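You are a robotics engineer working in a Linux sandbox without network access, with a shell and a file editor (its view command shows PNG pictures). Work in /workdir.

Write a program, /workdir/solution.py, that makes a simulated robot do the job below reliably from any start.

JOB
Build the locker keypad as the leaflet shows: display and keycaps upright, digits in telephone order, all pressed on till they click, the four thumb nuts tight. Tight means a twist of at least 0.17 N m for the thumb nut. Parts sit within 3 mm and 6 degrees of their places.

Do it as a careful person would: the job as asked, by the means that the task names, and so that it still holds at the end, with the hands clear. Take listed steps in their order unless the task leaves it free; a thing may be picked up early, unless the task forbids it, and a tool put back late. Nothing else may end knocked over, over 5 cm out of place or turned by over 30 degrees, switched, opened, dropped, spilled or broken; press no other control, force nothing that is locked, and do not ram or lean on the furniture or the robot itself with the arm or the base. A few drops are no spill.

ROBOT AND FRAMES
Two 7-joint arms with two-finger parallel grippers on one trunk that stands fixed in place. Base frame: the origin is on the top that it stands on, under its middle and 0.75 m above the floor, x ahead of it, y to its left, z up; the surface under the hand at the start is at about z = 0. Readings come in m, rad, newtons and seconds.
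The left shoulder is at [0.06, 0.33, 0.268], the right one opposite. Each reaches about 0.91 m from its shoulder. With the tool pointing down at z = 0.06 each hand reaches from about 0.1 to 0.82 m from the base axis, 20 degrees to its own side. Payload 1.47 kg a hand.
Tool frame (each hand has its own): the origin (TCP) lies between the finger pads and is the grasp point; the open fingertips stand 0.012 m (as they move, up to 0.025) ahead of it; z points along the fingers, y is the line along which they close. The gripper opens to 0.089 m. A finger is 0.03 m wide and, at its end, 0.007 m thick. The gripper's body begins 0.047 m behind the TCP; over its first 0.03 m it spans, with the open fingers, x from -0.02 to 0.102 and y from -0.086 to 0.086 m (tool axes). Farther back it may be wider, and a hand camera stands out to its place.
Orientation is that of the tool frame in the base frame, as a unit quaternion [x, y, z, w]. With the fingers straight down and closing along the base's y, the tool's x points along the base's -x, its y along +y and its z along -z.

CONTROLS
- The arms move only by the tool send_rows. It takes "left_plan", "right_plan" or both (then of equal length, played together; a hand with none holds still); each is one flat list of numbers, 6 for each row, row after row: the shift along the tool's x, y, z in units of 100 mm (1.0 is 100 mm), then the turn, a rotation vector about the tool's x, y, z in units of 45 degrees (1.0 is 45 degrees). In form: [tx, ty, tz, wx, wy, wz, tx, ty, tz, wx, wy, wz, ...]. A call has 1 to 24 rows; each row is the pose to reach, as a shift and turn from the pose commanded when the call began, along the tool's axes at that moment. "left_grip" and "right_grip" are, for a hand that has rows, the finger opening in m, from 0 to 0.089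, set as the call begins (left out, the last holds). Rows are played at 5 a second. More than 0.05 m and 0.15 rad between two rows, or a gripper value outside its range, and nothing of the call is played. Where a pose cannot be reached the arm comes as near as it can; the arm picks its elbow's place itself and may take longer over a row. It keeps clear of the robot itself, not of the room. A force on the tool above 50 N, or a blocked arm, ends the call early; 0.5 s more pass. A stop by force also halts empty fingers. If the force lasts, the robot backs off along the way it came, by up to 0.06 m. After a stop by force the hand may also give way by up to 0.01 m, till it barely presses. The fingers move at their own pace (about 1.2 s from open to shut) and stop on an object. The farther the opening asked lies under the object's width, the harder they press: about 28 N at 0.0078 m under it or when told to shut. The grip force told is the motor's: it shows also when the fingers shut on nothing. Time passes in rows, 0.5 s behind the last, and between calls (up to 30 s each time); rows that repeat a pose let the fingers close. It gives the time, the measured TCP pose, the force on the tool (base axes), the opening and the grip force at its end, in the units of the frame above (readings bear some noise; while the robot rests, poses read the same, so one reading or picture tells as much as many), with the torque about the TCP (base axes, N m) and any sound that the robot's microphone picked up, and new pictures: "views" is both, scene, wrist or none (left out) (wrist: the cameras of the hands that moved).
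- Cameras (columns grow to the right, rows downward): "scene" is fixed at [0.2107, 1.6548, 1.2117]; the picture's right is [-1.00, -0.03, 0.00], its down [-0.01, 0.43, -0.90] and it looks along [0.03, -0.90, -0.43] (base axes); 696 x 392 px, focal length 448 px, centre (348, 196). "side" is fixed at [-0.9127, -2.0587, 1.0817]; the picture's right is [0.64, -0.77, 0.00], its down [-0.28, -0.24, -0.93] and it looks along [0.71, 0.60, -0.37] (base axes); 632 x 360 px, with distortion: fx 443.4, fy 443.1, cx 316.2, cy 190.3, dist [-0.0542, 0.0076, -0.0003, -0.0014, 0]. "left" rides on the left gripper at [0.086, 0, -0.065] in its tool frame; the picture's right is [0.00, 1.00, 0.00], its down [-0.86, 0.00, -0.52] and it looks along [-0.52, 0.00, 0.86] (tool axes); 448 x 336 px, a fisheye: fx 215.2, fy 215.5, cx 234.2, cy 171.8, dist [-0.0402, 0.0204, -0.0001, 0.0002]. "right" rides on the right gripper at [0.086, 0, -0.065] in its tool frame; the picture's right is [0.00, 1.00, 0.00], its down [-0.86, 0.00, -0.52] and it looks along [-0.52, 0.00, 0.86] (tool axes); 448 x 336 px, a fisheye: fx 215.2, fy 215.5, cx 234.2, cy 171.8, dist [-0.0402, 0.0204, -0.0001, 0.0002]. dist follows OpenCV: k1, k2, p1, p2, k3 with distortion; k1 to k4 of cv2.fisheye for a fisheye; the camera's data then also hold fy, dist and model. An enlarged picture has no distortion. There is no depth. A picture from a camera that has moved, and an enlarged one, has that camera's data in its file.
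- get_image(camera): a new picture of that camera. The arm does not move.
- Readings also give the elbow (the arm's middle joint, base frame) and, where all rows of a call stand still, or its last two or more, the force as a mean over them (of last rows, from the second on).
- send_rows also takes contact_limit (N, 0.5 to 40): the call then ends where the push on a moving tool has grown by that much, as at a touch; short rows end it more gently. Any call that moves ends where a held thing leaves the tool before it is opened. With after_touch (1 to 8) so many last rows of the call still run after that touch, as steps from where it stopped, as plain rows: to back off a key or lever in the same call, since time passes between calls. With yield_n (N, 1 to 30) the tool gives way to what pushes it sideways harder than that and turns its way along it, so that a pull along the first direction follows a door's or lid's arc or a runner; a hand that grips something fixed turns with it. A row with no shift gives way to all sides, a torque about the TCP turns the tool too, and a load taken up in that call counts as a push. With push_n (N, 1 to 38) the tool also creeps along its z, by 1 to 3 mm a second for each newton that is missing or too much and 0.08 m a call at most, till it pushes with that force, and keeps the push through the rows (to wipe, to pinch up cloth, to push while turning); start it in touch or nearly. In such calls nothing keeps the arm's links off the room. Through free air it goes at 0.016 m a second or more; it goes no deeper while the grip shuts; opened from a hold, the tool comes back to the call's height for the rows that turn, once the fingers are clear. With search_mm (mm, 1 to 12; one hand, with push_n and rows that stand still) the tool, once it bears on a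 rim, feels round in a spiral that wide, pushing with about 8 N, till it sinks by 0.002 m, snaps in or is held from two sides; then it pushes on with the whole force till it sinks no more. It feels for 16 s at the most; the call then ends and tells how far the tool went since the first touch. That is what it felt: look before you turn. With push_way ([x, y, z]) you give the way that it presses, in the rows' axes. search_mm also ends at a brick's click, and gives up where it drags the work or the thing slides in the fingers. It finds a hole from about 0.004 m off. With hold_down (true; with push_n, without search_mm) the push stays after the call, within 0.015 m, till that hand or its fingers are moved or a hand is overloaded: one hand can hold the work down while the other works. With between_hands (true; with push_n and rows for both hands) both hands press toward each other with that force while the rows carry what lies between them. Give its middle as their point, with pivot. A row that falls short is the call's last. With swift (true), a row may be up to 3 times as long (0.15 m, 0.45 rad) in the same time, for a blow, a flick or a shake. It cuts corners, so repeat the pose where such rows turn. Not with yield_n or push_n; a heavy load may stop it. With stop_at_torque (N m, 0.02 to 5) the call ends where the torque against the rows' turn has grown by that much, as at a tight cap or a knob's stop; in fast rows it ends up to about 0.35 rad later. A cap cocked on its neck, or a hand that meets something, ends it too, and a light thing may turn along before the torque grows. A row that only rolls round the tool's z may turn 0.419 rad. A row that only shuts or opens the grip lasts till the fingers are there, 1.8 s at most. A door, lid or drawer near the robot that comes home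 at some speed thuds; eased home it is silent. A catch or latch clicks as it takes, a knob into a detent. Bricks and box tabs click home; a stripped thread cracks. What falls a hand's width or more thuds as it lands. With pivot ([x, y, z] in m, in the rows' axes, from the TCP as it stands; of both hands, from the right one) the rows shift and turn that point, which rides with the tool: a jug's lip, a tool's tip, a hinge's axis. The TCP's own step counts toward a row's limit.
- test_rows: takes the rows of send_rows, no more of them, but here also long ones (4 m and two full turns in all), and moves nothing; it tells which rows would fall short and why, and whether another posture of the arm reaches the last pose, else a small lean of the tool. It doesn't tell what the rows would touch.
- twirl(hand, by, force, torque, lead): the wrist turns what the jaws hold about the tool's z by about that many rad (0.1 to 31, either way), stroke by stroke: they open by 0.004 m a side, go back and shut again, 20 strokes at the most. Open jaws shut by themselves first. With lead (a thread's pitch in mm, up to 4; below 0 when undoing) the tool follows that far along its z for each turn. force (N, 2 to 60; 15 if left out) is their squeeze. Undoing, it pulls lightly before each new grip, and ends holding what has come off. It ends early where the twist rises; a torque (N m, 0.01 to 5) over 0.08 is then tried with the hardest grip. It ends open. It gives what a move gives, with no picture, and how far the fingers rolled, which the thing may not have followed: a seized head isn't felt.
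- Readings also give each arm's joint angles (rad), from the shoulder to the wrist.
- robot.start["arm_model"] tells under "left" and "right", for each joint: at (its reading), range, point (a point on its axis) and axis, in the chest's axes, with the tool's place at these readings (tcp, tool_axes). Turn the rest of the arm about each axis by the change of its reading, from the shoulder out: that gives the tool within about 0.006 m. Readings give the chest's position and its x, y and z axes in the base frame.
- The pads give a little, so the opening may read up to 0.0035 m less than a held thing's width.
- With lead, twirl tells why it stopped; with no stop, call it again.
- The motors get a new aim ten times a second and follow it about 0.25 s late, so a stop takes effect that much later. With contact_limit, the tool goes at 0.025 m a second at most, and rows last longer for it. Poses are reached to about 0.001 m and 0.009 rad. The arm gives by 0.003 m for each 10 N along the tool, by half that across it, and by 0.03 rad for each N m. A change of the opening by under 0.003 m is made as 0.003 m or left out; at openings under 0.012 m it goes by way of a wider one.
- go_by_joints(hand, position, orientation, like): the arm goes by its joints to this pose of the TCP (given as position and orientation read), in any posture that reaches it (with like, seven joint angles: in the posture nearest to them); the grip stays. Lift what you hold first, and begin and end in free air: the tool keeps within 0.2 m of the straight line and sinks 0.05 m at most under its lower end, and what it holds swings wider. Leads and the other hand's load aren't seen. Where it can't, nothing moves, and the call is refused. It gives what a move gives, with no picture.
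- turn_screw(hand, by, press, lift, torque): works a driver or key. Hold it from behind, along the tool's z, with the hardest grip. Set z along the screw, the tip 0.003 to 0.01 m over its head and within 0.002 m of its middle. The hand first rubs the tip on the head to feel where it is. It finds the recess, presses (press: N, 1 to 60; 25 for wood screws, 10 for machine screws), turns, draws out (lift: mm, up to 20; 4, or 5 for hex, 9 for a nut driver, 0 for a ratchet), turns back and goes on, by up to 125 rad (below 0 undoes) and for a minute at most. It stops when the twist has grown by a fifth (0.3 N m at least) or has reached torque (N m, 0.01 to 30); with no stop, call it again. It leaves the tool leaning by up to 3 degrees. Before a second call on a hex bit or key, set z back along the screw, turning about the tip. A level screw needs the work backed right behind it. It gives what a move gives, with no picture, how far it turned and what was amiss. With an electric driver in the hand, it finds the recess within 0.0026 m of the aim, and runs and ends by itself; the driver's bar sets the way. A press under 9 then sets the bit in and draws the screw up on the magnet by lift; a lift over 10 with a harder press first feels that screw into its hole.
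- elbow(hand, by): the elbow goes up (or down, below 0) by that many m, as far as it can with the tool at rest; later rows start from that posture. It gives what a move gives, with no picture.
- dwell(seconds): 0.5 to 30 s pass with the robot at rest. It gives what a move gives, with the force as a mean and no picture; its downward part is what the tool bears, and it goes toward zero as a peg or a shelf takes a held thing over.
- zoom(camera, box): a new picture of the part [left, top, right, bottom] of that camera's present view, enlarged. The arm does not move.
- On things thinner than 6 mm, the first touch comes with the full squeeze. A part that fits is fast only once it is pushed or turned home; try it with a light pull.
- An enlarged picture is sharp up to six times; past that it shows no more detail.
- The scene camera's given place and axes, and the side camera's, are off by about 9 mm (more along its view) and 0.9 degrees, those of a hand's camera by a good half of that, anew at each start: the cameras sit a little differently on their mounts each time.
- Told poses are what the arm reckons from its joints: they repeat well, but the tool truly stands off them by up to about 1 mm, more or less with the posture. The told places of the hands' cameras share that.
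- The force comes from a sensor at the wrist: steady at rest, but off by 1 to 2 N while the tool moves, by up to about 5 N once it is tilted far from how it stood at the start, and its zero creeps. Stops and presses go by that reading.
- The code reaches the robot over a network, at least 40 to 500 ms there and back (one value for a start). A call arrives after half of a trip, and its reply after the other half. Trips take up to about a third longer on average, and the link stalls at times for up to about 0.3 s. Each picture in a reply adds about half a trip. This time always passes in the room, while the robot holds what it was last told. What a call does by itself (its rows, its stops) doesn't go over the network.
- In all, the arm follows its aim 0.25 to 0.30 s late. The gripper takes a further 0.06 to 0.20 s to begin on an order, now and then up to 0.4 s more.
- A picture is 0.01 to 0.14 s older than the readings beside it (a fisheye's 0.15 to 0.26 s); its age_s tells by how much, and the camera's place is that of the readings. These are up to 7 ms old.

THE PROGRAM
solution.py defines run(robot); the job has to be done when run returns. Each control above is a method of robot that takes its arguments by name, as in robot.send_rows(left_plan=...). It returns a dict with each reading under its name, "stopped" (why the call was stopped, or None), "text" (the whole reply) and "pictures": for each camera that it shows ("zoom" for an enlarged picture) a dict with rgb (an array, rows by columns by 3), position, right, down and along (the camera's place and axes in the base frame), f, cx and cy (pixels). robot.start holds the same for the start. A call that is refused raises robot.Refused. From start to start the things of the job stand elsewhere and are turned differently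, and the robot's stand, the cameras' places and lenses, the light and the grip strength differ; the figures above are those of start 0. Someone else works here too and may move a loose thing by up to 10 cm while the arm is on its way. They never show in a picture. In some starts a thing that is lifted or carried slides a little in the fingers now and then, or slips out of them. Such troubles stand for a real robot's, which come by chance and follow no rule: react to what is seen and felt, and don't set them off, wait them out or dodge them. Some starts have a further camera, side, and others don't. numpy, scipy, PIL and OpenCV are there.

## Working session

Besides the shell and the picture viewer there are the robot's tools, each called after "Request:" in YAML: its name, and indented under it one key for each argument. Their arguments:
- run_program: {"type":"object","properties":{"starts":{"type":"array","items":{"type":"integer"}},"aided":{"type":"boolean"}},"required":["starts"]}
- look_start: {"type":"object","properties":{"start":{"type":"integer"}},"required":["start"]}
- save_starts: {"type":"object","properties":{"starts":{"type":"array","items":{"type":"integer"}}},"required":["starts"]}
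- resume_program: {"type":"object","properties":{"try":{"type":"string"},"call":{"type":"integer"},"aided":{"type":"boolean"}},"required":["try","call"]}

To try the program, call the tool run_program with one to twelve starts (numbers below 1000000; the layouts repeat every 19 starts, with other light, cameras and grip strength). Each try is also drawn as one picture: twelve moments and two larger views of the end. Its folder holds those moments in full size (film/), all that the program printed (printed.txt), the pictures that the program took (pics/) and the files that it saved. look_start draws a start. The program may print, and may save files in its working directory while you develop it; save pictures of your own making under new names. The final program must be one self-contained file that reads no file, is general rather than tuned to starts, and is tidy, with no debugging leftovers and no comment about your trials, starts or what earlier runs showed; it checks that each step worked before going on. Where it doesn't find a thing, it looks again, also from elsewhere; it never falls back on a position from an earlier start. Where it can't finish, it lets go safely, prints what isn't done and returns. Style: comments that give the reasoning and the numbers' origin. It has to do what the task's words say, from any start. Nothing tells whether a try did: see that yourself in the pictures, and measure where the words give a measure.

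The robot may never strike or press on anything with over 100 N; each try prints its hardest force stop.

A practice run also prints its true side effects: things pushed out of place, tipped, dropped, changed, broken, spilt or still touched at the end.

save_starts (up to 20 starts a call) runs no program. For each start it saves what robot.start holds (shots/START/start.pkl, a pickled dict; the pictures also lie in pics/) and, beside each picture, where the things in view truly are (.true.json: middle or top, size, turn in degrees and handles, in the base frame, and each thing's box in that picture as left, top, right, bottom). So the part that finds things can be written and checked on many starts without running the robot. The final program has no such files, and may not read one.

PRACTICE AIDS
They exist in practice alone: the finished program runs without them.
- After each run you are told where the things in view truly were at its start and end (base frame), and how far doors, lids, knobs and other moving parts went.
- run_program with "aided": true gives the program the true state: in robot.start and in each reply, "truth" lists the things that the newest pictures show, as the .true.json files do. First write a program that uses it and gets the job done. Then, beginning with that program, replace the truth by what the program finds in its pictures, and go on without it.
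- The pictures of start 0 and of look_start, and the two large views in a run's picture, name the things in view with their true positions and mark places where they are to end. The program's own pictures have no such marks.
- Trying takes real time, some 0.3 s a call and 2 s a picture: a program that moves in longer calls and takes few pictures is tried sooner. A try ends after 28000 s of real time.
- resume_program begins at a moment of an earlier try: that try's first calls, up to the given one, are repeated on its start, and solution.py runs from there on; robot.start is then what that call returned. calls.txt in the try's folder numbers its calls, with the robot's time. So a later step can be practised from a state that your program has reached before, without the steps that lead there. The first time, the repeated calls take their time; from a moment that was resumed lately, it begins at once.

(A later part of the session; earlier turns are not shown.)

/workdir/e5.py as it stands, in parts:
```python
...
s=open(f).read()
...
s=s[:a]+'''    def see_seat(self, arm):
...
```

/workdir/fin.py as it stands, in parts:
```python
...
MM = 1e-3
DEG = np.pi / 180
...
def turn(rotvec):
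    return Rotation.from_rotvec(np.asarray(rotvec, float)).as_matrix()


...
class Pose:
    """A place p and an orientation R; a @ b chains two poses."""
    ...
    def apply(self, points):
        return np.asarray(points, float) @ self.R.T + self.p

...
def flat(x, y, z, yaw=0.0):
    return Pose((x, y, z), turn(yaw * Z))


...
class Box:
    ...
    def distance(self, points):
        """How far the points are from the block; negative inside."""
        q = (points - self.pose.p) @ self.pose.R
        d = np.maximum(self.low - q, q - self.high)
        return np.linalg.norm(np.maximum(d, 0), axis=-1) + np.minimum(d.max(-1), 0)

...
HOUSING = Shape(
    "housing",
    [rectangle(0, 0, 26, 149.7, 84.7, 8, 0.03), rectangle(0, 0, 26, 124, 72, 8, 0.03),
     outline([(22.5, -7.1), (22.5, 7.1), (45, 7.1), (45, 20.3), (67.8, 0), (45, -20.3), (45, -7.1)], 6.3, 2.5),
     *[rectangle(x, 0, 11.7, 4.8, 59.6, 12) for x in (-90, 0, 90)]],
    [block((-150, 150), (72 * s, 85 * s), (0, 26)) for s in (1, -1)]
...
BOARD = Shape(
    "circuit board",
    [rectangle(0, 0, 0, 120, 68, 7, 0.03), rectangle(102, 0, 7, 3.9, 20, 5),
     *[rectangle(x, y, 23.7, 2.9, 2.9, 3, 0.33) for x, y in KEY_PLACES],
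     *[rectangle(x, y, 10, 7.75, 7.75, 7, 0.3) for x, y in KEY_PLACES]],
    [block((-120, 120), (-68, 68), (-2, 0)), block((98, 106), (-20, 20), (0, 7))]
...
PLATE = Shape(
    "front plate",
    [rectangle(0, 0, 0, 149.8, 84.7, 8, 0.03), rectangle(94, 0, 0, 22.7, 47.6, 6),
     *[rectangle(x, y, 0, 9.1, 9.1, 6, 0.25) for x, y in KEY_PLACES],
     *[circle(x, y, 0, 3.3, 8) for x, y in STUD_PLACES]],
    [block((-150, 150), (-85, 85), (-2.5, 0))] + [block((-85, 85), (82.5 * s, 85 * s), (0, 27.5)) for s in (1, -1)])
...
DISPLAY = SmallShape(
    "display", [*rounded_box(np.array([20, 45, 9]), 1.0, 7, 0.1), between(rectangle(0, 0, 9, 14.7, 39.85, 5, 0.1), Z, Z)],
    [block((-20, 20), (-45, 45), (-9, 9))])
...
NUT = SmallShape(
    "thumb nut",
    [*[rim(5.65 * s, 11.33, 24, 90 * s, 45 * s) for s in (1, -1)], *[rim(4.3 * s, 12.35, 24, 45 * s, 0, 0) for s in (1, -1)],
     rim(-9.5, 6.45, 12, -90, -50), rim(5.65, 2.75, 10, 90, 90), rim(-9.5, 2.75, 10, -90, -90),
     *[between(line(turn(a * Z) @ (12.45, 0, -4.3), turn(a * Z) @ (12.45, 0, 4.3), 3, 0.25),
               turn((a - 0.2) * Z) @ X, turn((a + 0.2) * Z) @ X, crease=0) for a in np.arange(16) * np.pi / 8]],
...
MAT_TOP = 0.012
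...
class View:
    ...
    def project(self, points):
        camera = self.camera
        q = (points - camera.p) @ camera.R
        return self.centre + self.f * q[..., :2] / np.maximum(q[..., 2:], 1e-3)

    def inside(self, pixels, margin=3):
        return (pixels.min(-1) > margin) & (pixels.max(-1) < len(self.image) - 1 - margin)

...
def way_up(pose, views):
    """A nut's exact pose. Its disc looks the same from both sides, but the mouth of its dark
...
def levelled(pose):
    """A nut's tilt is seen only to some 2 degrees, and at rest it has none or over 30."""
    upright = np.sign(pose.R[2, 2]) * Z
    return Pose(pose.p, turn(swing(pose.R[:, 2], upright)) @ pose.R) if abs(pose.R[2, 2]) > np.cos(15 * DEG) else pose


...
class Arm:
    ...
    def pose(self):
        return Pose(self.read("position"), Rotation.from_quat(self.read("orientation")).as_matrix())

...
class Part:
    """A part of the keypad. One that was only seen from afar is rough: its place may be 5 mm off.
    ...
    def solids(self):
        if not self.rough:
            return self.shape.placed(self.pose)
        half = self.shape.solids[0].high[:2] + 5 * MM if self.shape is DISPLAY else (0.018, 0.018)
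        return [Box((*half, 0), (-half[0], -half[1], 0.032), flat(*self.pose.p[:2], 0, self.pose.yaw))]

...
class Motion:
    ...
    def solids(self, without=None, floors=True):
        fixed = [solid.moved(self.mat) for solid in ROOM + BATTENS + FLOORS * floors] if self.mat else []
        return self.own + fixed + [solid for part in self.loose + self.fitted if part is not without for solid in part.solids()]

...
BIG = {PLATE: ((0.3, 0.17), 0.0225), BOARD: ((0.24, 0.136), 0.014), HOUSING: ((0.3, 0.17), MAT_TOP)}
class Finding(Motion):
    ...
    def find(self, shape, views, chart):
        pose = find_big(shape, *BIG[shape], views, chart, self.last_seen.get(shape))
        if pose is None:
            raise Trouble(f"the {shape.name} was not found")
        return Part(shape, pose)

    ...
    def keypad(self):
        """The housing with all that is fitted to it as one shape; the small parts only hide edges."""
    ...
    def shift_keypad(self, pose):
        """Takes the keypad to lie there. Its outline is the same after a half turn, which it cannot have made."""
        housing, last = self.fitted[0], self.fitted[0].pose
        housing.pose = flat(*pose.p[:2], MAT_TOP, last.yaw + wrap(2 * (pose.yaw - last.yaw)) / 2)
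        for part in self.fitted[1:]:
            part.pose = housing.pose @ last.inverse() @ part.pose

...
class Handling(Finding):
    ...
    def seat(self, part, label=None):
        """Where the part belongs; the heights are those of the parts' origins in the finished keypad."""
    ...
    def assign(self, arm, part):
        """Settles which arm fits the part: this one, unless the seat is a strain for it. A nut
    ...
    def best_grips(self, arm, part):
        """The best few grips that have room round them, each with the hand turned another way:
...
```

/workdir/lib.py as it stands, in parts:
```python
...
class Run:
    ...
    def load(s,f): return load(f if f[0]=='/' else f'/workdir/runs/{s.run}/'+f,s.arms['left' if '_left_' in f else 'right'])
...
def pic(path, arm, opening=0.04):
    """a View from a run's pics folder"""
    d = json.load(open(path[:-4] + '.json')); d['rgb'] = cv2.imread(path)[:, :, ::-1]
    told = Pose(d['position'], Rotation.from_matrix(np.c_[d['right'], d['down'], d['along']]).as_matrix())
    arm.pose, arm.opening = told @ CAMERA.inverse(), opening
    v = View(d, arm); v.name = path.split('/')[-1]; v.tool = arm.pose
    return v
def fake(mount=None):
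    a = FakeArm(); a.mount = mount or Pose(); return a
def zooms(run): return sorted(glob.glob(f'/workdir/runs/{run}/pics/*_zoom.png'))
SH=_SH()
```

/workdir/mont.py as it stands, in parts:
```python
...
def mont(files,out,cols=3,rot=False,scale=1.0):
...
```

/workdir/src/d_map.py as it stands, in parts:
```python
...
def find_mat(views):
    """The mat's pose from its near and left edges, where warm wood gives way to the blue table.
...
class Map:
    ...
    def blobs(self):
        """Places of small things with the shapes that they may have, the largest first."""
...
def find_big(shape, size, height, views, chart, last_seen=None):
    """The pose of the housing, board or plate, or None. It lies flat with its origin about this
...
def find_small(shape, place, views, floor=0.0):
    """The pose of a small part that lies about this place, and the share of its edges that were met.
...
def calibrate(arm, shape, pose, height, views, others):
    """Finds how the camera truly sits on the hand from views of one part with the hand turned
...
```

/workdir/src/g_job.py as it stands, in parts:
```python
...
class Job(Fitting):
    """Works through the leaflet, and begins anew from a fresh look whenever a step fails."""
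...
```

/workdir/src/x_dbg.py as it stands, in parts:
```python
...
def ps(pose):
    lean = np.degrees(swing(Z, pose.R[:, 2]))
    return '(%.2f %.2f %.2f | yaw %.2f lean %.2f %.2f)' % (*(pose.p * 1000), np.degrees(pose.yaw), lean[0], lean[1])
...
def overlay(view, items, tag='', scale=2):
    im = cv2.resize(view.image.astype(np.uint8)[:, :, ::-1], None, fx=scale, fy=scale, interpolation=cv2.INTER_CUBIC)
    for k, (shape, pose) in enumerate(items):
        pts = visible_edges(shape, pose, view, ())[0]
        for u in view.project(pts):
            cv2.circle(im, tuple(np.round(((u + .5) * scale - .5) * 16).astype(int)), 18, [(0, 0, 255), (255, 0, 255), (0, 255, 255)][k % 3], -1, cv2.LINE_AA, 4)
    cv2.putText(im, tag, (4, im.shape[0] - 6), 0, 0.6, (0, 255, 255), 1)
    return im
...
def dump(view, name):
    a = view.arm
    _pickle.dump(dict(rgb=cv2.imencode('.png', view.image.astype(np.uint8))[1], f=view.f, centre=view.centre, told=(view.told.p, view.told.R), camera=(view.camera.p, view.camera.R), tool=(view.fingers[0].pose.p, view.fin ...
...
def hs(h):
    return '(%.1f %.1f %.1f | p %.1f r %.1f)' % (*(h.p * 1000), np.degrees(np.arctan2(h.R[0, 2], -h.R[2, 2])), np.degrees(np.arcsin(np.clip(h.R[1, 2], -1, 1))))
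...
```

View /workdir/m1.png

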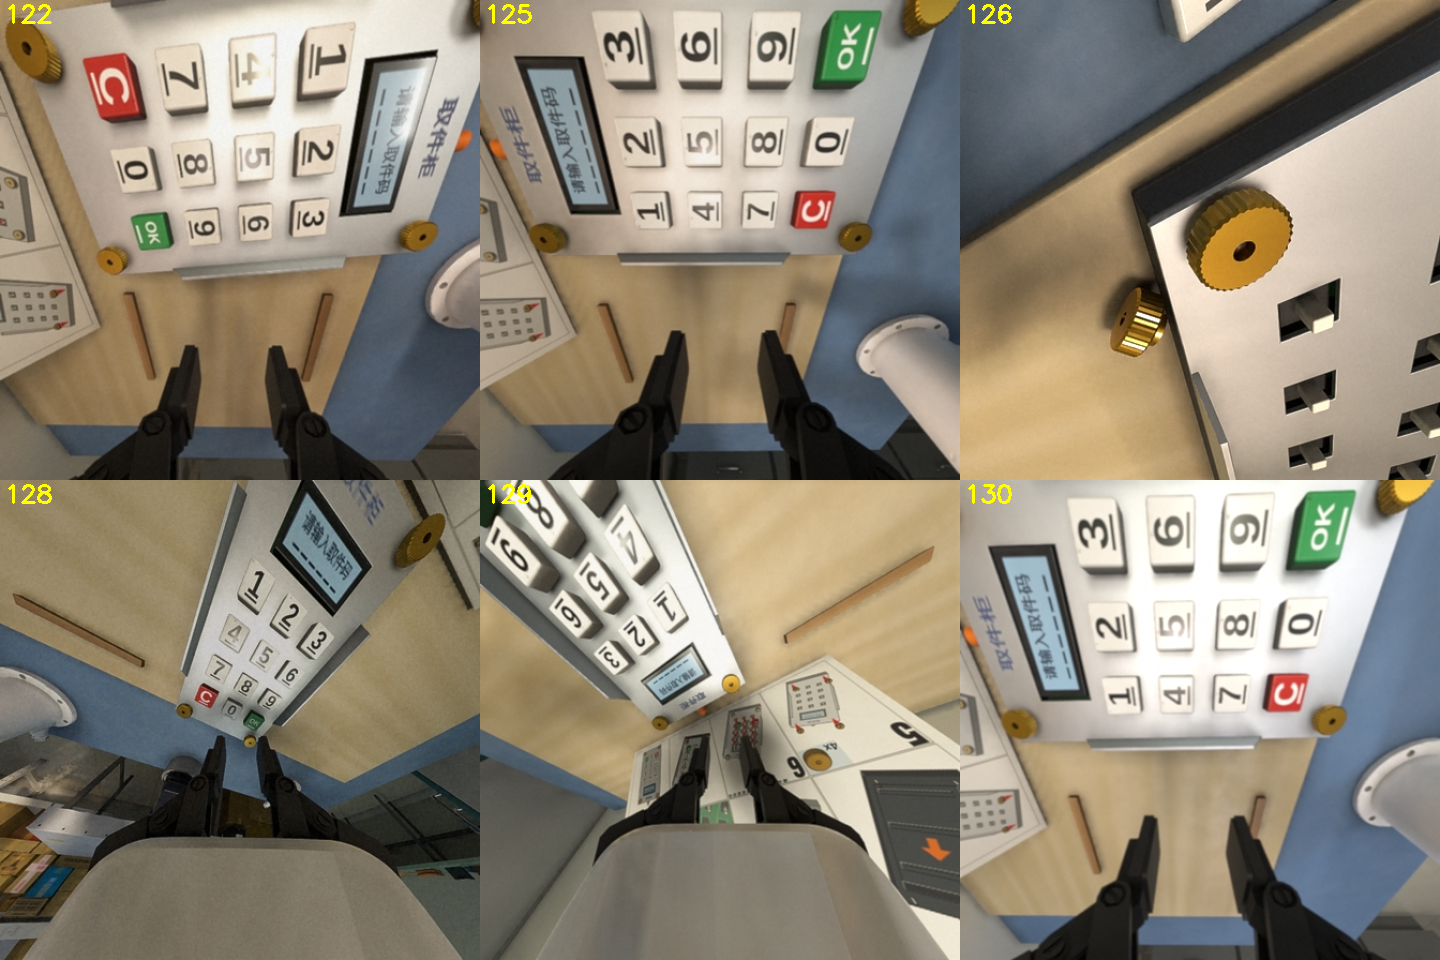

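View /workdir/m2.png

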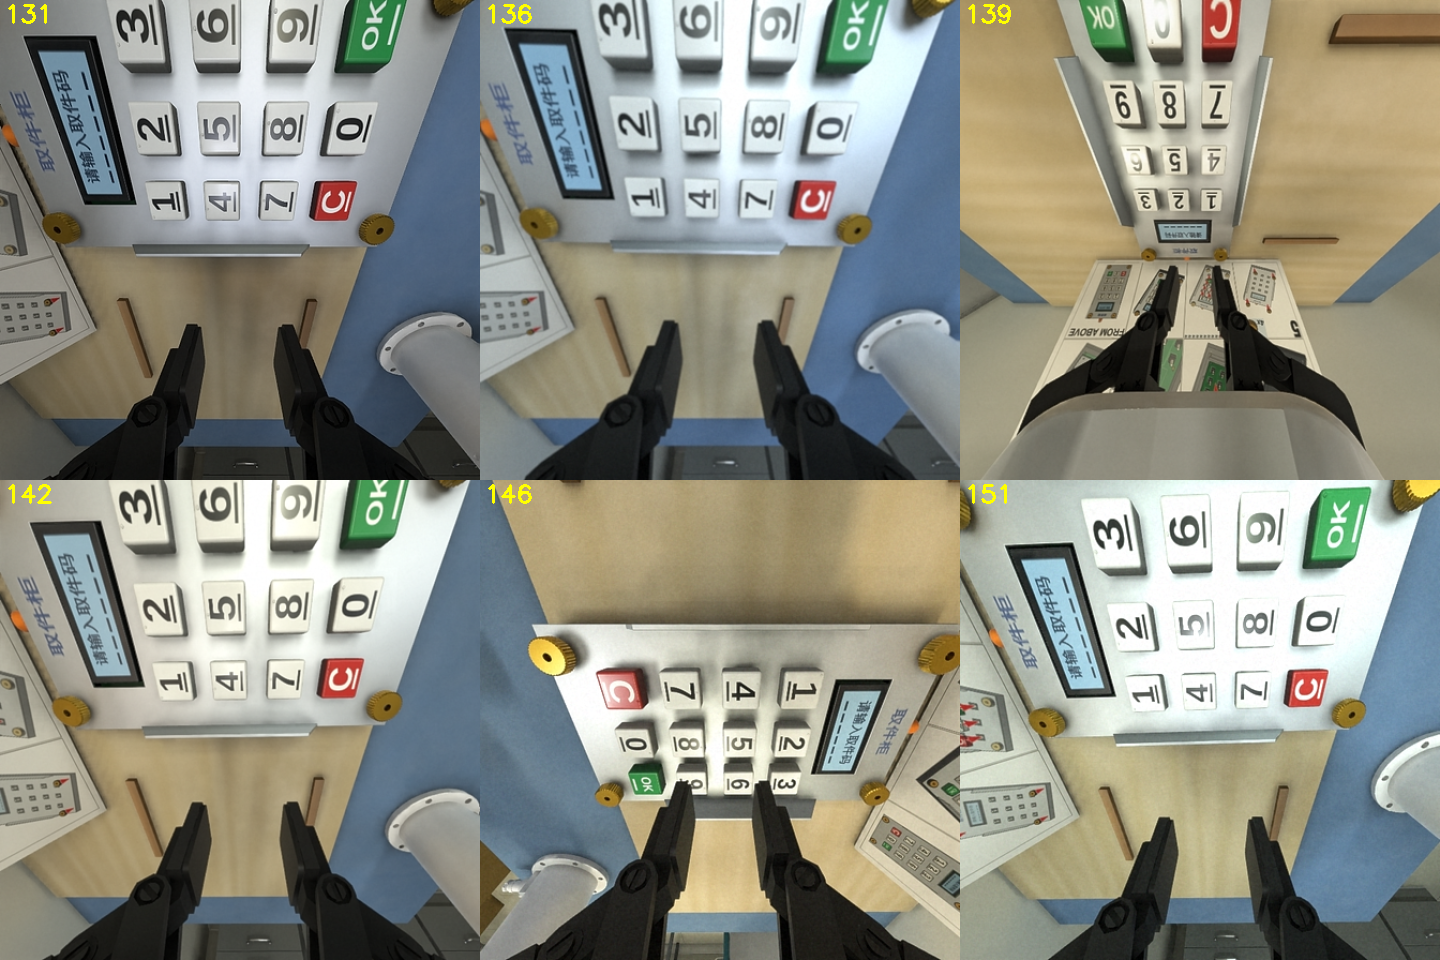

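```bash
cd /workdir && grep -ln "best_grips" t*.py g*.py e*.py | head; cat runs/041_start126/calls.txt | awk '{print $1,$2,$4}' | sed -n 380,578p | awk '{printf "%s:%s ", $1, substr($3,1,4)} END{print ""}'; sed -n 1,40p $(grep -ln "best_grips" t*.py | tail -1)
```

```text
t28.py
e2.py
380:test 381:send 382:send 383:zoom 384:test 385:send 386:zoom 387:test 388:send 389:zoom 390:send 391:send 392:send 393:send 394:zoom 395:test 396:send 397:send 398:send 399:send 400:send 401:send 402:test 403:send 404:send 405:elbo 406:test 407:send 408:zoom 409:zoom 410:test 411:send 412:zoom 413:zoom 414:test 415:send 416:test 417:send 418:zoom 419:zoom 420:test 421:send 422:zoom 423:zoom 424:test 425:send 426:zoom 427:test 428:send 429:zoom 430:send 431:send 432:test 433:send 434:test 435:send 436:elbo 437:zoom 438:zoom 439:test 440:send 441:zoom 442:zoom 443:test 444:send 445:test 446:send 447:zoom 448:zoom 449:test 450:send 451:zoom 452:zoom 453:test 454:send 455:zoom 456:test 457:send 458:zoom 459:send 460:send 461:test 462:send 463:test 464:send 465:zoom 466:zoom 467:test 468:send 469:zoom 470:zoom 471:test 472:send 473:test 474:send 475:zoom 476:zoom 477:test 478:send 479:zoom 480:zoom 481:test 482:send 483:test 484:send 485:zoom 486:test 487:send 488:zoom 489:send 490:send 491:test 492:send 493:zoom 494:zoom 495:test 496:send 497:zoom 498:zoom 499:test 500:send 501:test 502:send 503:zoom 504:zoom 505:test 506:send 507:zoom 508:zoom 509:test 510:send 511:zoom 512:test 513:send 514:zoom 515:send 516:send 517:test 518:send 519:test 520:send 521:zoom 522:zoom 523:test 524:send 525:zoom 526:zoom 527:test 528:send 529:test 530:send 531:zoom 532:zoom 533:test 534:send 535:zoom 536:zoom 537:test 538:send 539:zoom 540:test 541:send 542:zoom 543:send 544:send 545:test 546:send 547:test 548:send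 549:zoom 550:zoom 551:test 552:send 553:zoom 554:zoom 555:test 556:send 557:test 558:send 559:zoom 560:zoom 561:test 562:send 563:zoom 564:zoom 565:test 566:send 567:test 568:send 569:zoom 570:test 571:send 572:zoom 573:test 574:send 575:zoom 576:send 577:test 578:send 
from lib import *
import lib
class R:
    class Refused(Exception): pass
    count=0
    def __init__(s,k): s.start=pickle.load(open(f'shots/{k}/start.pkl','rb'))
    def test_rows(s,**a): return {'text':'ok'}
j=Job(R(5)); restore(j,pickle.load(open('runs/031_start43/ck117.pkl','rb')))
for p in j.loose:
    t=time.time(); p.rough=False
    arm=min(j.arms,key=lambda a:np.linalg.norm(a.shoulder-p.pose.p))
    p.pose=flat(*p.pose.p[:2],(0.012 if p.pose.p[0]>0.21 else 0)+(0.01 if p.shape is NUT else .008),p.pose.yaw); p.label='5' if p.shape is CAP else None
    j.assign(arm,p); g=j.best_grips(arm,p)
    print(p.shape.name,ps(p.pose),[round(x[0],1) for x in g],hs(g[0][2]) if g else '',round(time.time()-t,1))
t=time.time(); arm.held,arm.hold=p,g[0][2]; print(len(j.places_to_leave(arm,0.04)),time.time()-t)
t=time.time(); print(len(j.way(arm,Aim(g[0][1]@Pose(-0.05*Z),[g[0][1]]))),len(j.way(arm,Aim(g[0][1]@Pose(-0.05*Z),[g[0][1]]),True)),time.time()-t)
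print(j.to_do())
```

```bash
cd /workdir && cat > t61.py <<'EOF'
from lib import *
class R:
    class Refused(Exception): pass
    count=0
    def __init__(s,k): s.start=pickle.load(open(f'shots/{k}/start.pkl','rb'))
    def test_rows(s,**a): return {'text':'ok'}
def scene(y=0.18,nuts=((-137,-66),(137,-66),(137,66))):
    j=Job(R(5)); j.mat=flat(0.19,y+0.02,0.012)
    h=Part(HOUSING,flat(0.362,y,MAT_TOP)); j.fitted=[h]
    for sh,l in [(BOARD,None),(DISPLAY,'display'),(PLATE,None)]+[(NUT,n) for n in nuts]:
        p=Part(sh,Pose()); p.label=l; p.pose=j.seat(p); p.done=True; j.fitted.append(p)
    return j
if __name__=='__main__':
    j=scene()
    for tilt in (90,100,110,80):
      for dy in (0.082,0.080,0.084):
        p=Part(NUT,Pose((0.257,dy,0.0245),turn(tilt*DEG*X))); j.loose=[p]
        j.assign(j.left,p); t=time.time(); g=j.best_grips(j.left,p)
        print(tilt,dy,p.pose.apply((0,0,-0.0095)).round(4),[round(x[0],1) for x in g],hs(g[0][2]) if g else '',round(time.time()-t,1))
EOF
python3 t61.py; ls runs/041_start126/pics | tail -20; cat runs/041_start126/pics/$(ls runs/041_start126/pics | tail -2 | head -1)
```

```text
 stud (-137, 66) right [ 94.03 314.03]
90 0.082 [0.26 0.09 0.02] [np.float64(11.4), np.float64(11.5), np.float64(11.5), np.float64(11.7), np.float64(11.7), np.float64(11.8), np.float64(13.3), np.float64(13.4)] (-6.0 0.0 26.1 | p 70.0 r 0.0) 9.5
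 stud (-137, 66) right [ 94.03 314.03]
90 0.08 [0.26 0.09 0.02] [np.float64(11.5), np.float64(11.5), np.float64(11.5), np.float64(11.7), np.float64(11.7), np.float64(11.8), np.float64(13.3), np.float64(13.4)] (-6.0 0.0 26.1 | p 70.0 r 0.0) 4.8
 stud (-137, 66) right [ 94.03 314.03]
90 0.084 [0.26 0.09 0.02] [np.float64(11.4), np.float64(11.5), np.float64(11.7), np.float64(11.7), np.float64(13.1), np.float64(13.1), np.float64(13.2), np.float64(13.2)] (-6.0 0.0 26.1 | p 70.0 r 0.0) 5.8
 stud (-137, 66) right [ 94.03 314.03]
100 0.082 [0.26 0.09 0.03] [np.float64(12.3), np.float64(12.3), np.float64(12.8), np.float64(12.8), np.float64(12.9), np.float64(12.9), np.float64(13.2), np.float64(13.2)] (-6.0 0.0 26.1 | p 70.0 r 0.0) 7.1
 stud (-137, 66) right [ 94.03 314.03]
100 0.08 [0.26 0.09 0.03] [np.float64(12.3), np.float64(12.3), np.float64(12.6), np.float64(12.6), np.float64(12.9), np.float64(13.0), np.float64(14.2), np.float64(14.2)] (-6.0 0.0 26.1 | p 70.0 r 0.0) 5.9
 stud (-137, 66) right [ 94.03 314.03]
100 0.084 [0.26 0.09 0.03] [np.float64(12.3), np.float64(12.3), np.float64(13.4), np.float64(13.4), np.float64(13.4), np.float64(13.4), np.float64(13.5), np.float64(13.6)] (-6.0 0.0 26.1 | p 70.0 r 0.0) 9.6
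 stud (-137, 66) right [ 94.03 314.03]
110 0.082 [0.26 0.09 0.03] [np.float64(13.7), np.float64(13.8), np.float64(14.7), np.float64(14.7), np.float64(14.8), np.float64(14.8), np.float64(15.3), np.float64(15.3)] (-6.0 -0.0 26.1 | p 80.0 r 0.0) 8.3
 stud (-137, 66) right [ 94.03 314.03]
110 0.08 [0.26 0.09 0.03] [np.float64(13.7), np.float64(13.7), np.float64(13.7), np.float64(13.8), np.float64(15.3), np.float64(15.3), np.float64(16.3), np.float64(16.3)] (-3.0 -0.0 26.1 | p 80.0 r 0.0) 6.7
 stud (-137, 66) right [ 94.03 314.03]
110 0.084 [0.26 0.09 0.03] [np.float64(14.4), np.float64(14.4), np.float64(14.8), np.float64(14.9), np.float64(15.3), np.float64(15.5), np.float64(16.3), np.float64(16.3)] (-6.0 -0.0 26.1 | p 80.0 r 0.0) 7.7
 stud (-137, 66) right [ 94.03 314.03]
80 0.082 [0.26 0.09 0.02] [np.float64(10.7), np.float64(10.7), np.float64(11.0), np.float64(11.0), np.float64(11.4), np.float64(11.4), np.float64(11.4), np.float64(11.4)] (-6.0 0.0 23.6 | p 70.0 r 0.0) 7.8
 stud (-137, 66) right [ 94.03 314.03]
80 0.08 [0.26 0.09 0.02] [np.float64(10.5), np.float64(10.5), np.float64(10.7), np.float64(11.0), np.float64(11.6), np.float64(11.6), np.float64(13.0), np.float64(13.1)] (-6.0 0.0 23.6 | p 70.0 r 0.0) 8.3
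 stud (-137, 66) right [ 94.03 314.03]
80 0.084 [0.26 0.09 0.02] [np.float64(10.9), np.float64(10.9), np.float64(11.4), np.float64(11.5), np.float64(11.6), np.float64(11.7), np.float64(12.1), np.float64(12.2)] (-11.0 0.0 23.6 | p 70.0 r 0.0) 18.3
604_zoom.json
604_zoom.png
607_zoom.json
607_zoom.png
608_zoom.json
608_zoom.png
613_zoom.json
613_zoom.png
614_zoom.json
614_zoom.png
617_zoom.json
617_zoom.png
618_zoom.json
618_zoom.png
623_zoom.json
623_zoom.png
626_zoom.json
626_zoom.png
629_zoom.json
629_zoom.png
{"position": [0.1456, 0.0701, 0.1684], "right": [0.5036, 0.8639, 0.0032], "down": [0.5384, -0.3167, 0.781], "along": [0.6757, -0.3916, -0.6246], "f": 404.4, "cx": 16.2, "cy": 433.6, "age_s": 0.174}
```

```bash
cd /workdir && cat > replay.py <<'EOF'
"""offline: recover mounts and mat of a final-build run from its pictures"""
from lib import *
from t61 import R
def zs(run): return sorted(glob.glob(f'/workdir/runs/{run}/pics/*_zoom.png'),key=lambda f:int(f.split('/')[-1].split('_')[0]))
def recal(run):
    f=f'/workdir/runs/{run}/recal.pkl'
    j=Job(R(5)); Z_=zs(run); L,Rr=fake(),fake(); L.name,Rr.name='left','right'
    if os.path.exists(f):
        d=pickle.load(open(f,'rb')); L.mount,Rr.mount,j.mat=[Pose(*x) for x in d]; return j,L,Rr
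    j.mat=find_mat([pic(z,L) for z in Z_[:4]])
    right=[pic(z,Rr) for z in Z_[4:8]]; left=[pic(z,L) for z in Z_[8:12]]
    pose=j.find(PLATE,left,j.chart(left,[])).pose
    rest=Z_[12:]; n=0
    def at(z,p):
        d=json.load(open(z[:-4]+'.json')); return abs(np.linalg.norm(np.array(d['position'])-p)-0.28)<0.012
    while at(rest[n],pose.p) and n<5: n+=1
    calibrate(L,PLATE,pose,BIG[PLATE][1],[pic(z,L) for z in rest[:n]],left); rest=rest[n:]; n=0
    pose=j.find(BOARD,right,j.chart(right,[])).pose
    while at(rest[n],pose.p) and n<5: n+=1
    calibrate(Rr,BOARD,pose,BIG[BOARD][1],[pic(z,Rr) for z in rest[:n]],right)
    j.mat=find_mat(left)
    pickle.dump([(x.p,x.R) for x in (L.mount,Rr.mount,j.mat)],open(f,'wb'))
    return j,L,Rr
EOF
cat > t62.py <<'EOF'
from replay import *
from t61 import scene
run='041_start126'
j0,L,Rr=recal(run); print(ps(j0.mat),L.mount.p*1000,Rr.mount.p*1000)
calls=[l.split() for l in open(f'runs/{run}/calls.txt')]
zc=[int(c[0]) for c in calls if c[3]=='zoom']; Z_=zs(run); print(len(zc),len(Z_))
by=dict(zip(zc,Z_))
j=scene(); j.mat=j0.mat
right=[pic(by[k],Rr) for k in (408,409,412,413)]; left=[pic(by[k],L) for k in (418,419,422,423)]
views=left+right
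chart=j.chart(views,[])
j.shift_keypad(find_big(j.keypad(),*BIG[HOUSING],views,chart,j.fitted[0].pose)); print(ps(j.fitted[0].pose))
for place,shapes in j.chart(views,j.fitted).blobs():
    near=[v for v in views if v.inside(v.project(place),15)]
    if near and all(s.distance(place)>3*MM for p in j.loose for s in p.solids()):
        pose,share,shape=max(((*find_small(s,place,near),s) for s in shapes),key=lambda f:f[1])
        print(place*1000,shape.name,round(share,2),ps(pose))
        if share>(0.5 if shape is DISPLAY else .3): j.loose.append(Part(shape,flat(*(pose.p if shape is DISPLAY else place)[:2],0.016,pose.yaw),True))
part=[p for p in j.loose if p.shape is NUT][0]
ims=[]
for ks in ((426,429),(455,458),(485,488),(511,514),(539,542),(569,572,575)):
    vs=[pic(by[k],Rr if ks[0]==485 else L) for k in ks]
    pose,share=find_small(NUT,part.pose.p,vs); p2=levelled(way_up(pose,vs))
    print(ks,ps(pose),round(share,2),ps(p2), 'boss',p2.apply((0,0,-0.0095))*1000)
    ims+=[overlay(v,[(NUT,p2)],str(ks[0]),1) for v in vs[:2]]
mont(ims,'m.png',4,scale=0.8)
EOF
python3 t62.py 2>&1 | grep -v "find big\|way up"
```

```text
(202.07 179.68 12.00 | yaw 0.09 lean 0.01 -0.00) [6.02 5.55 0.17] [  4.36   0.96 -14.49]
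148 148
(363.46 180.70 12.00 | yaw 0.21 lean 0.00 0.00)
[ 192.05 -220.96   13.96] keycap 0.74 (196.65 -219.14 24.74 | yaw -179.02 lean -3.60 -37.89)
[ 474.64 -285.88   13.95] keycap 0.78 (472.72 -286.94 24.85 | yaw -79.52 lean 46.96 -1.24)
[188.22 -58.26  13.97] keycap 0.71 (188.06 -58.27 12.05 | yaw -176.74 lean 2.28 -34.39)
[172.14 131.63  13.99] keycap 0.8 (173.51 130.89 22.52 | yaw -177.09 lean 3.01 -43.82)
[ 533.15 -279.56   13.95] keycap 0.78 (526.43 -273.75 35.41 | yaw -54.93 lean 34.01 9.06)
[ 164.53 -106.12   13.97] keycap 0.79 (164.62 -106.23 12.84 | yaw -12.17 lean -2.73 -9.39)
[ 468.65 -119.79   13.97] keycap 0.81 (467.23 -120.92 21.25 | yaw -139.33 lean 3.01 -15.66)
[576.19 -59.84  13.97] keycap 0.65 (572.62 -64.36 14.72 | yaw 55.86 lean -4.89 -2.87)
[ 399.54 -136.11   13.97] keycap 0.78 (399.40 -137.04 22.72 | yaw 3.94 lean 0.37 -0.53)
[ 522.15 -127.87   13.97] keycap 0.81 (518.44 -128.41 25.69 | yaw 23.37 lean -19.09 40.21)
[ 280.52 -194.91   13.96] keycap 0.8 (283.31 -194.03 27.39 | yaw 176.14 lean -7.32 -48.87)
[ 262.32 -133.61   13.97] keycap 0.82 (265.28 -134.76 26.02 | yaw 147.70 lean -65.96 -82.95)
[254.29  81.53  13.99] thumb nut 0.51 (248.05 81.10 -9.59 | yaw 34.39 lean -55.01 50.84)
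(426, 429) (256.81 82.52 24.31 | yaw -140.32 lean 72.62 -71.79) 0.65 (256.81 82.49 24.23 | yaw -140.34 lean 72.61 -71.64) boss [263.34  89.11  26.21]
(455, 458) (256.47 82.62 24.94 | yaw -135.55 lean 72.73 -71.01) 0.65 (256.51 82.57 24.73 | yaw -135.18 lean 72.97 -70.79) boss [262.99  89.25  26.65]
(485, 488) (256.11 83.31 24.39 | yaw -133.90 lean 68.55 -64.76) 0.44 (256.07 83.29 24.25 | yaw 47.77 lean -62.87 58.34) boss [249.62  76.35  23.55]
(511, 514) (256.47 82.64 24.79 | yaw -130.16 lean 73.36 -70.93) 0.68 (256.49 82.65 24.76 | yaw -130.00 lean 73.35 -71.03) boss [262.95  89.32  26.75]
(539, 542) (256.33 82.65 25.06 | yaw -133.73 lean 72.90 -70.70) 0.65 (256.48 82.55 24.63 | yaw -133.51 lean 73.06 -70.68) boss [262.95  89.24  26.55]
(569, 572, 575) (251.92 85.15 27.25 | yaw 94.34 lean -86.34 -11.52) 0.24 (251.82 85.21 27.32 | yaw -78.92 lean 92.15 12.55) boss [250.54  94.61  27.82]
```

View /workdir/m.png

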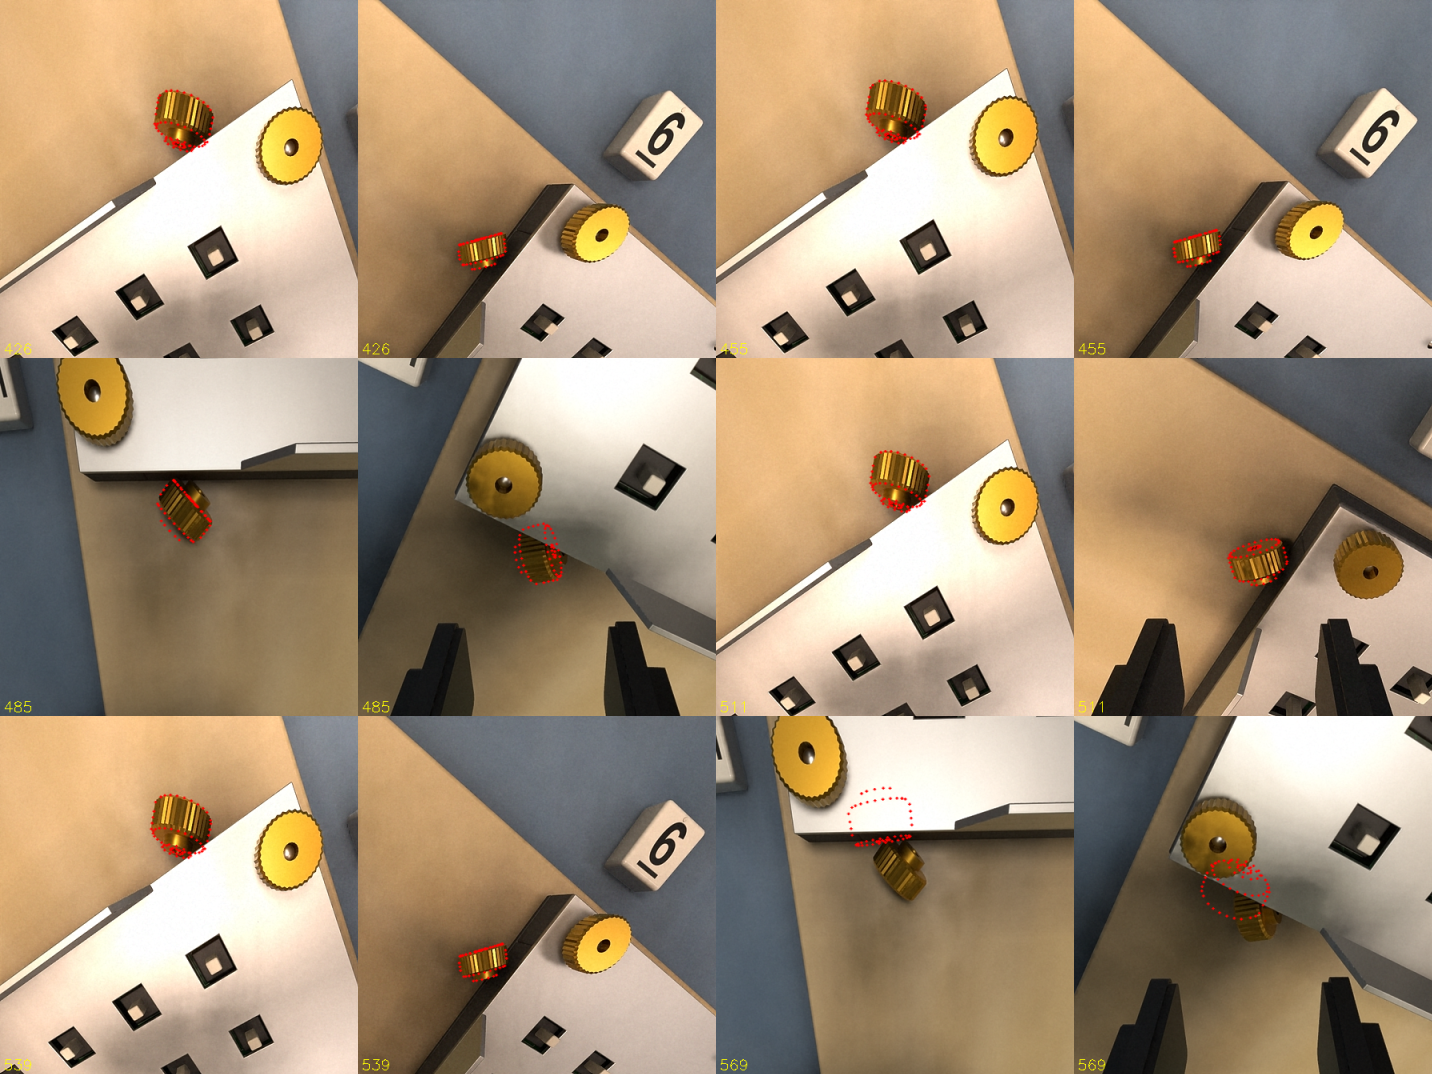

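```bash
cd /workdir && cat expdrop.py; cat lg.sh; for s in 96 99 102; do echo "== $s"; W=170 ./lg.sh runs/039_start$s 'DROP|TROUBLE|=====|grips|rummage|END' | tail -32; done
```

```text
import os
PLANS = {96: "nc", 99: "dn", 102: "nc"}
class Dropper(Job):
    def aim(self, arm):
        part = arm.held
        key = {BOARD: 'b', PLATE: 'p', NUT: 'n', CAP: 'c', DISPLAY: 'D' if 'D' in self.plan else 'd'}[part.shape]
        if key in self.plan and (key != 'c' or sum(p.shape is CAP for p in self.fitted) >= 3):
            self.plan = self.plan.replace(key, '')
            rng = np.random.default_rng(self.seed + ord(key))
            tool, seat = self.on_seat(part, arm.hold), self.seat(part).p
            if key in 'bp': to = seat + unit((part.pose.p - seat) * [1, 1, 0]) * rng.uniform(0.02, 0.12)
            elif key == 'D': to = [p for p in self.loose if p.shape is PLATE][0].pose.apply((rng.uniform(-.12, .12), rng.uniform(-.085, .085), 0))
            else: to = self.fitted[0].pose.apply((rng.uniform(-.12, .12), rng.uniform(-.075, .075), 0))
            self.reach(arm, [Aim(tool.shifted((to - seat) * [1, 1, 0] + h * Z)) for h in (0.05, 0.07)], 'drop')
            log('DROP', key, ps(arm.pose @ arm.hold))
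            arm.grip(arm.opening + 0.012); arm.play([arm.pose] * 3)
            if key == 'p': arm.move(arm.pose.shifted(0.04 * Z))
            raise Trouble('dropped on purpose')
        Job.aim(self, arm)
def run(robot):
    import sys; sys.stdout = open('log.txt', 'w', buffering=1)
    robot = Spy(robot)
    job = _job[0] = Dropper(robot)
    job.seed = int(os.getcwd().split('start')[-1]); job.plan = PLANS.get(job.seed, "")
    try: job.build(); job.stand_clear()
    except Exception:
        import traceback; traceback.print_exc(file=sys.stdout)
    log('END', len(job.fitted), _time.process_time())
    print('END', [(s.name, n) for s, n in job.to_do()], job.left.readings['t'], file=sys.__stdout__)
#!/bin/bash
# lg.sh run pattern [from_call [to_call]]
sed 's/np.float64//g' runs/$1/log.txt | grep '^\[' | awk -v a=${3:-0} -v b=${4:-99999} '{n=substr($1,2)+0; if(n>=a&&n<=b) print}' | grep -E "$2" | awk '{k=$0; sub(/^\[[^]]*\]/,"",k); if(k!=p) print; p=k}' | sed -E 's/^\[([0-9]+) ([0-9]+) [0-9]+\]/[\1]/' | cut -c1-${W:-150}
== 96
== 99
== 102sed: can't read runs/runs/039_start96/log.txt: No such file or directory
sed: can't read runs/runs/039_start99/log.txt: No such file or directory
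sed: can't read runs/runs/039_start102/log.txt: No such file or directory
```

```bash
cd /workdir; for s in 96 99 102; do echo "== $s"; n=$(grep -m1 DROP runs/039_start$s/log.txt | sed -E 's/^\[([0-9]+).*/\1/'); W=140 ./lg.sh 039_start$s 'DROP|TROUBLE|examine|grips|rummage|END' $n | tail -42; done; ls runs/039_start96 | grep -E "^o" | tail -30 | tr '\n' ' '
```

```text
== 96
[170] DROP n (449.81 164.41 99.84 | yaw 129.47 lean -0.02 0.14)
[172] TROUBLE dropped on purpose 
[202] rummage None 0.5
[214] rummage (406.11 157.42 53.38 | yaw 122.59 lean -83.14 -34.87) 0.6168031601548393
[238] examine thumb nut (406.25 157.54 52.90 | yaw 113.24 lean -80.99 -35.87) 0.62 2
[238] grips [(10.7), (11.4), (11.4), (11.6), (13.6), (13.7), (13.8), (13.9)]
[245] TROUBLE the thumb nut is not rightly in the fingers 
[274] rummage None 0.5
[310] examine thumb nut (163.30 503.01 8.86 | yaw -7.36 lean 0.78 0.75) 0.67 2
[310] grips [(1.6), (1.7), (1.8), (1.8), (2.0), (2.0), (2.4), (2.7)]
[376] examine thumb nut (159.61 609.72 8.45 | yaw -7.12 lean 0.41 -1.06) 0.66 2
[376] grips [(0.1), (0.1), (0.1), (0.2), (0.2), (0.3), (0.4), (0.5)]
[440] examine thumb nut (160.41 453.08 9.38 | yaw 7.92 lean 0.48 -0.42) 0.71 2
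[440] grips [(7.9), (8.3), (8.5), (9.8), (9.9), (10.1), (10.8), (10.9)]
[485] TROUBLE no loose thumb nut is to be seen 
[513] rummage None 0.5
[543] TROUBLE no loose thumb nut is to be seen 
[569] rummage None 0.5
[599] TROUBLE no loose thumb nut is to be seen 
[625] rummage None 0.5
[637] rummage (412.04 88.22 22.54 | yaw 94.62 lean -105.07 0.44) 0.5141160555465863
[661] examine thumb nut (420.21 89.29 17.94 | yaw -90.29 lean 93.45 -0.20) 0.51 2
[661] grips [(14.1), (15.8), (16.7), (16.7), (18.3), (18.4), (18.4), (19.1)]
[664] TROUBLE the thumb nut is not where it was 
[693] rummage None 0.5
[723] TROUBLE no loose thumb nut is to be seen 
[749] rummage None 0.5
[779] TROUBLE no loose thumb nut is to be seen 
[806] rummage None 0.5
[836] TROUBLE no loose thumb nut is to be seen 
[838] END 7 674.786663056
== 99
[112] DROP d (401.73 196.74 85.07 | yaw -0.41 lean 0.25 0.34)
[114] TROUBLE dropped on purpose 
[144] rummage None 0.5
[210] TROUBLE no loose display is to be seen 
[238] rummage None 0.5
[304] TROUBLE no loose display is to be seen 
[330] rummage None 0.5
[348] rummage (384.03 187.56 54.01 | yaw -177.20 lean -5.80 -26.42) 0.5380037421360637
[402] examine display (385.01 188.66 48.77 | yaw 1.04 lean 4.02 -26.94) 0.48 2
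[405] examine display (384.92 188.20 51.31 | yaw -177.18 lean -8.89 -28.90) 0.44 3
[405] TROUBLE the display is not where it was 
[431] rummage None 0.5
[497] TROUBLE no loose display is to be seen 
[524] rummage None 0.5
[590] TROUBLE no loose display is to be seen 
[616] rummage None 0.5
[682] TROUBLE no loose display is to be seen 
[684] END 2 902.755699409
== 102
[638] rummage None 0.5
[676] examine keycap (290.25 -465.79 18.51 | yaw 66.98 lean -3.24 4.32) 0.72 2
[676] grips [(0.1), (0.5), (1.0), (1.1), (1.1), (1.5), (2.0), (2.0)]
[704] examine keycap (488.44 -362.19 18.74 | yaw 10.58 lean 0.50 -0.37) 0.69 2
[704] grips [(0.2), (0.7), (1.2), (1.2), (1.2), (1.7), (1.7), (2.0)]
[732] examine keycap (206.47 -321.31 19.16 | yaw 52.60 lean -0.11 0.27) 0.72 2
[732] grips [(8.6), (9.2), (9.5), (9.6), (9.6), (10.0), (10.4), (11.4)]
[752] examine keycap (451.52 -249.60 18.52 | yaw 60.35 lean 0.60 -0.56) 0.7 2
[752] grips [(0.1), (0.5), (1.0), (1.1), (1.1), (1.5), (1.6), (1.6)]
[780] examine keycap (206.38 -440.80 18.77 | yaw 11.32 lean 2.06 2.06) 0.74 2
[780] grips [(4.2), (4.6), (5.2), (5.2), (8.0), (8.2), (9.0), (10.0)]
[808] examine keycap (452.47 -409.37 19.44 | yaw 29.81 lean -1.44 2.92) 0.75 2
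[808] grips [(0.2), (0.6), (1.0), (1.5), (2.8), (2.8), (4.1), (4.1)]
[836] examine keycap (532.48 -466.12 18.75 | yaw 18.03 lean 0.62 0.56) 0.71 2
[836] grips [(0.1), (0.5), (0.5), (1.0), (1.1), (1.1), (3.6), (3.6)]
[865] examine keycap (186.16 -224.50 13.14 | yaw -89.57 lean -0.94 -29.72) 0.82 2
[865] grips [(8.9), (9.4), (9.9), (10.0), (11.0), (11.0), (11.2), (14.4)]
[885] examine keycap (431.70 -191.02 18.33 | yaw 29.84 lean -1.75 -0.68) 0.79 2
[885] grips [(0.1), (0.9), (1.1), (2.1), (2.1), (3.5), (3.6), (5.3)]
[918] examine keycap (178.36 -377.42 6.83 | yaw 4.75 lean 0.17 0.97) 0.71 2
[918] grips [(9.5), (10.4), (10.9), (11.9), (12.3), (12.6)]
[941] examine keycap (453.15 -411.44 18.41 | yaw 29.89 lean 0.27 0.58) 0.64 2
[941] grips [(0.2), (0.5), (0.6), (1.0), (3.5), (3.5), (3.7), (3.8)]
[971] examine keycap (565.43 -325.58 20.68 | yaw 29.15 lean 8.89 5.29) 0.81 2
[971] grips [(0.2), (0.6), (1.1), (1.8), (2.2), (2.6), (3.1), (5.7)]
[991] TROUBLE no loose keycap is to be seen 
[1021] rummage None 0.5
[1045] rummage (464.85 -46.09 57.21 | yaw -0.30 lean -0.28 78.89) 0.5500218845174001
[1057] examine keycap (461.12 -46.57 51.22 | yaw -87.68 lean 34.28 -4.48) 0.43 2
[1060] examine keycap (459.41 -44.16 42.05 | yaw 2.44 lean -8.47 -4.59) 0.42 3
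[1060] TROUBLE the keycap is not where it was 
[1088] rummage None 0.5
[1118] TROUBLE no loose keycap is to be seen 
[1147] rummage None 0.5
[1177] TROUBLE no loose keycap is to be seen 
[1206] rummage None 0.5
[1236] TROUBLE no loose keycap is to be seen 
[1265] rummage None 0.5
[1295] TROUBLE no loose keycap is to be seen 
[1324] rummage None 0.5
[1354] TROUBLE no loose keycap is to be seen 
[1358] END 19 619.263837339
o200_search.jpg o201_search.jpg o202_search.jpg o203_search.jpg o204_search.jpg o205_search.jpg o206_search.jpg o207_search.jpg o208_search.jpg o209_search.jpg o210_survey.jpg o211_survey.jpg o212_survey.jpg o213_survey.jpg o214_survey.jpg o215_survey.jpg o216_survey.jpg o217_survey.jpg o218_search.jpg o219_search.jpg o220_search.jpg o221_search.jpg o222_search.jpg o223_search.jpg o224_search.jpg o225_search.jpg o226_search.jpg o227_search.jpg o228_search.jpg o229_search.jpg 
```

```bash
cd /workdir; W=160 ./lg.sh 039_start96 '.' 236 246; W=160 ./lg.sh 039_start96 '.' 655 665; ls runs/039_start96 | grep -E "^o.*(examine|last|hold)" | tr '\n' ' '; echo; ls runs/039_start99 | grep -E "^o.*(examine|missed)" | tr '\n' ' '; echo;  ls runs/039_start102 | grep -E "^o.*(missed)" | tr '\n' ' '; W=160 ./lg.sh 039_start102 'DROP'
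```

```text
[238] examine thumb nut (406.25 157.54 52.90 | yaw 113.24 lean -80.99 -35.87) 0.62 2
[238]    way up [(0.96), (0.9)] [(0.96), (0.9)]
[238] stud (137, 66) left [  9.36 129.36]
[238] grips [(10.7), (11.4), (11.4), (11.6), (13.6), (13.7), (13.8), (13.9)]
[241]    elbow
[241] grip (399.18 173.65 72.41 | yaw 113.98 lean 120.12 53.44) lean 49 hold (-3.0 0.0 26.1 | p -40.0 r 0.0) 0.04 strain 0
[242] last look (406.37 157.06 56.06 | yaw 113.75 lean -80.87 -35.99) 0.86
[245] gripped 0.0 [-0.01  0.21  0.72]
[245] TROUBLE the thumb nut is not rightly in the fingers 
[655] rummage (412.04 88.22 22.54 | yaw 94.62 lean -105.07 0.44) 0.5141160555465863
[655] survey (200.34 178.40 12.00 | yaw 0.02 lean 0.02 0.00) [('k', [177.0, -130.0]), ('k', [183.0, 52.0]), ('k', [277.0, -286.0]), ('k', [179.0, -271.0]), ('k'
[655] ===== thumb nut left (412.04 88.22 22.54 | yaw 94.62 lean -105.07 0.44)
[661] examine thumb nut (420.21 89.29 17.94 | yaw -90.29 lean 93.45 -0.20) 0.51 2
[661]    way up [(0.65), (0.51)] [(0.65), (0.5)]
[661] stud (-137, 66) right [ 94.04 314.04]
[661] grips [(14.1), (15.8), (16.7), (16.7), (18.3), (18.4), (18.4), (19.1)]
[663] grip (420.42 72.51 40.57 | yaw 89.85 lean -166.51 0.44) lean 13 hold (-11.0 0.0 26.1 | p 80.0 r 0.0) 0.04 strain 0
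[664] last look (420.80 89.30 17.75 | yaw -90.33 lean 93.49 -0.26) 0.2
[664] TROUBLE the thumb nut is not where it was 
o011_last.jpg o012_hold.jpg o013_hold.jpg o019_examine.jpg o020_examine.jpg o021_last.jpg o022_hold.jpg o023_hold.jpg o028_last.jpg o029_hold.jpg o030_hold.jpg o036_examine.jpg o037_examine.jpg o038_last.jpg o039_hold.jpg o060_examine.jpg o061_examine.jpg o062_last.jpg o083_examine.jpg o084_examine.jpg o085_last.jpg o086_hold.jpg o087_hold.jpg o090_examine.jpg o091_examine.jpg o092_last.jpg o093_hold.jpg o094_hold.jpg o097_examine.jpg o098_examine.jpg o099_last.jpg o100_hold.jpg o101_hold.jpg o104_hold.jpg o167_examine.jpg o168_examine.jpg o169_last.jpg 
o019_examine.jpg o020_examine.jpg o119_missed.jpg o120_missed.jpg o121_missed.jpg 
o242_missed.jpg o243_missed.jpg o244_missed.jpg [175] DROP n (378.64 -49.95 100.32 | yaw 122.42 lean -0.23 -0.25)
[604] DROP c (478.96 -13.26 102.26 | yaw 0.17 lean 0.20 0.25)
```

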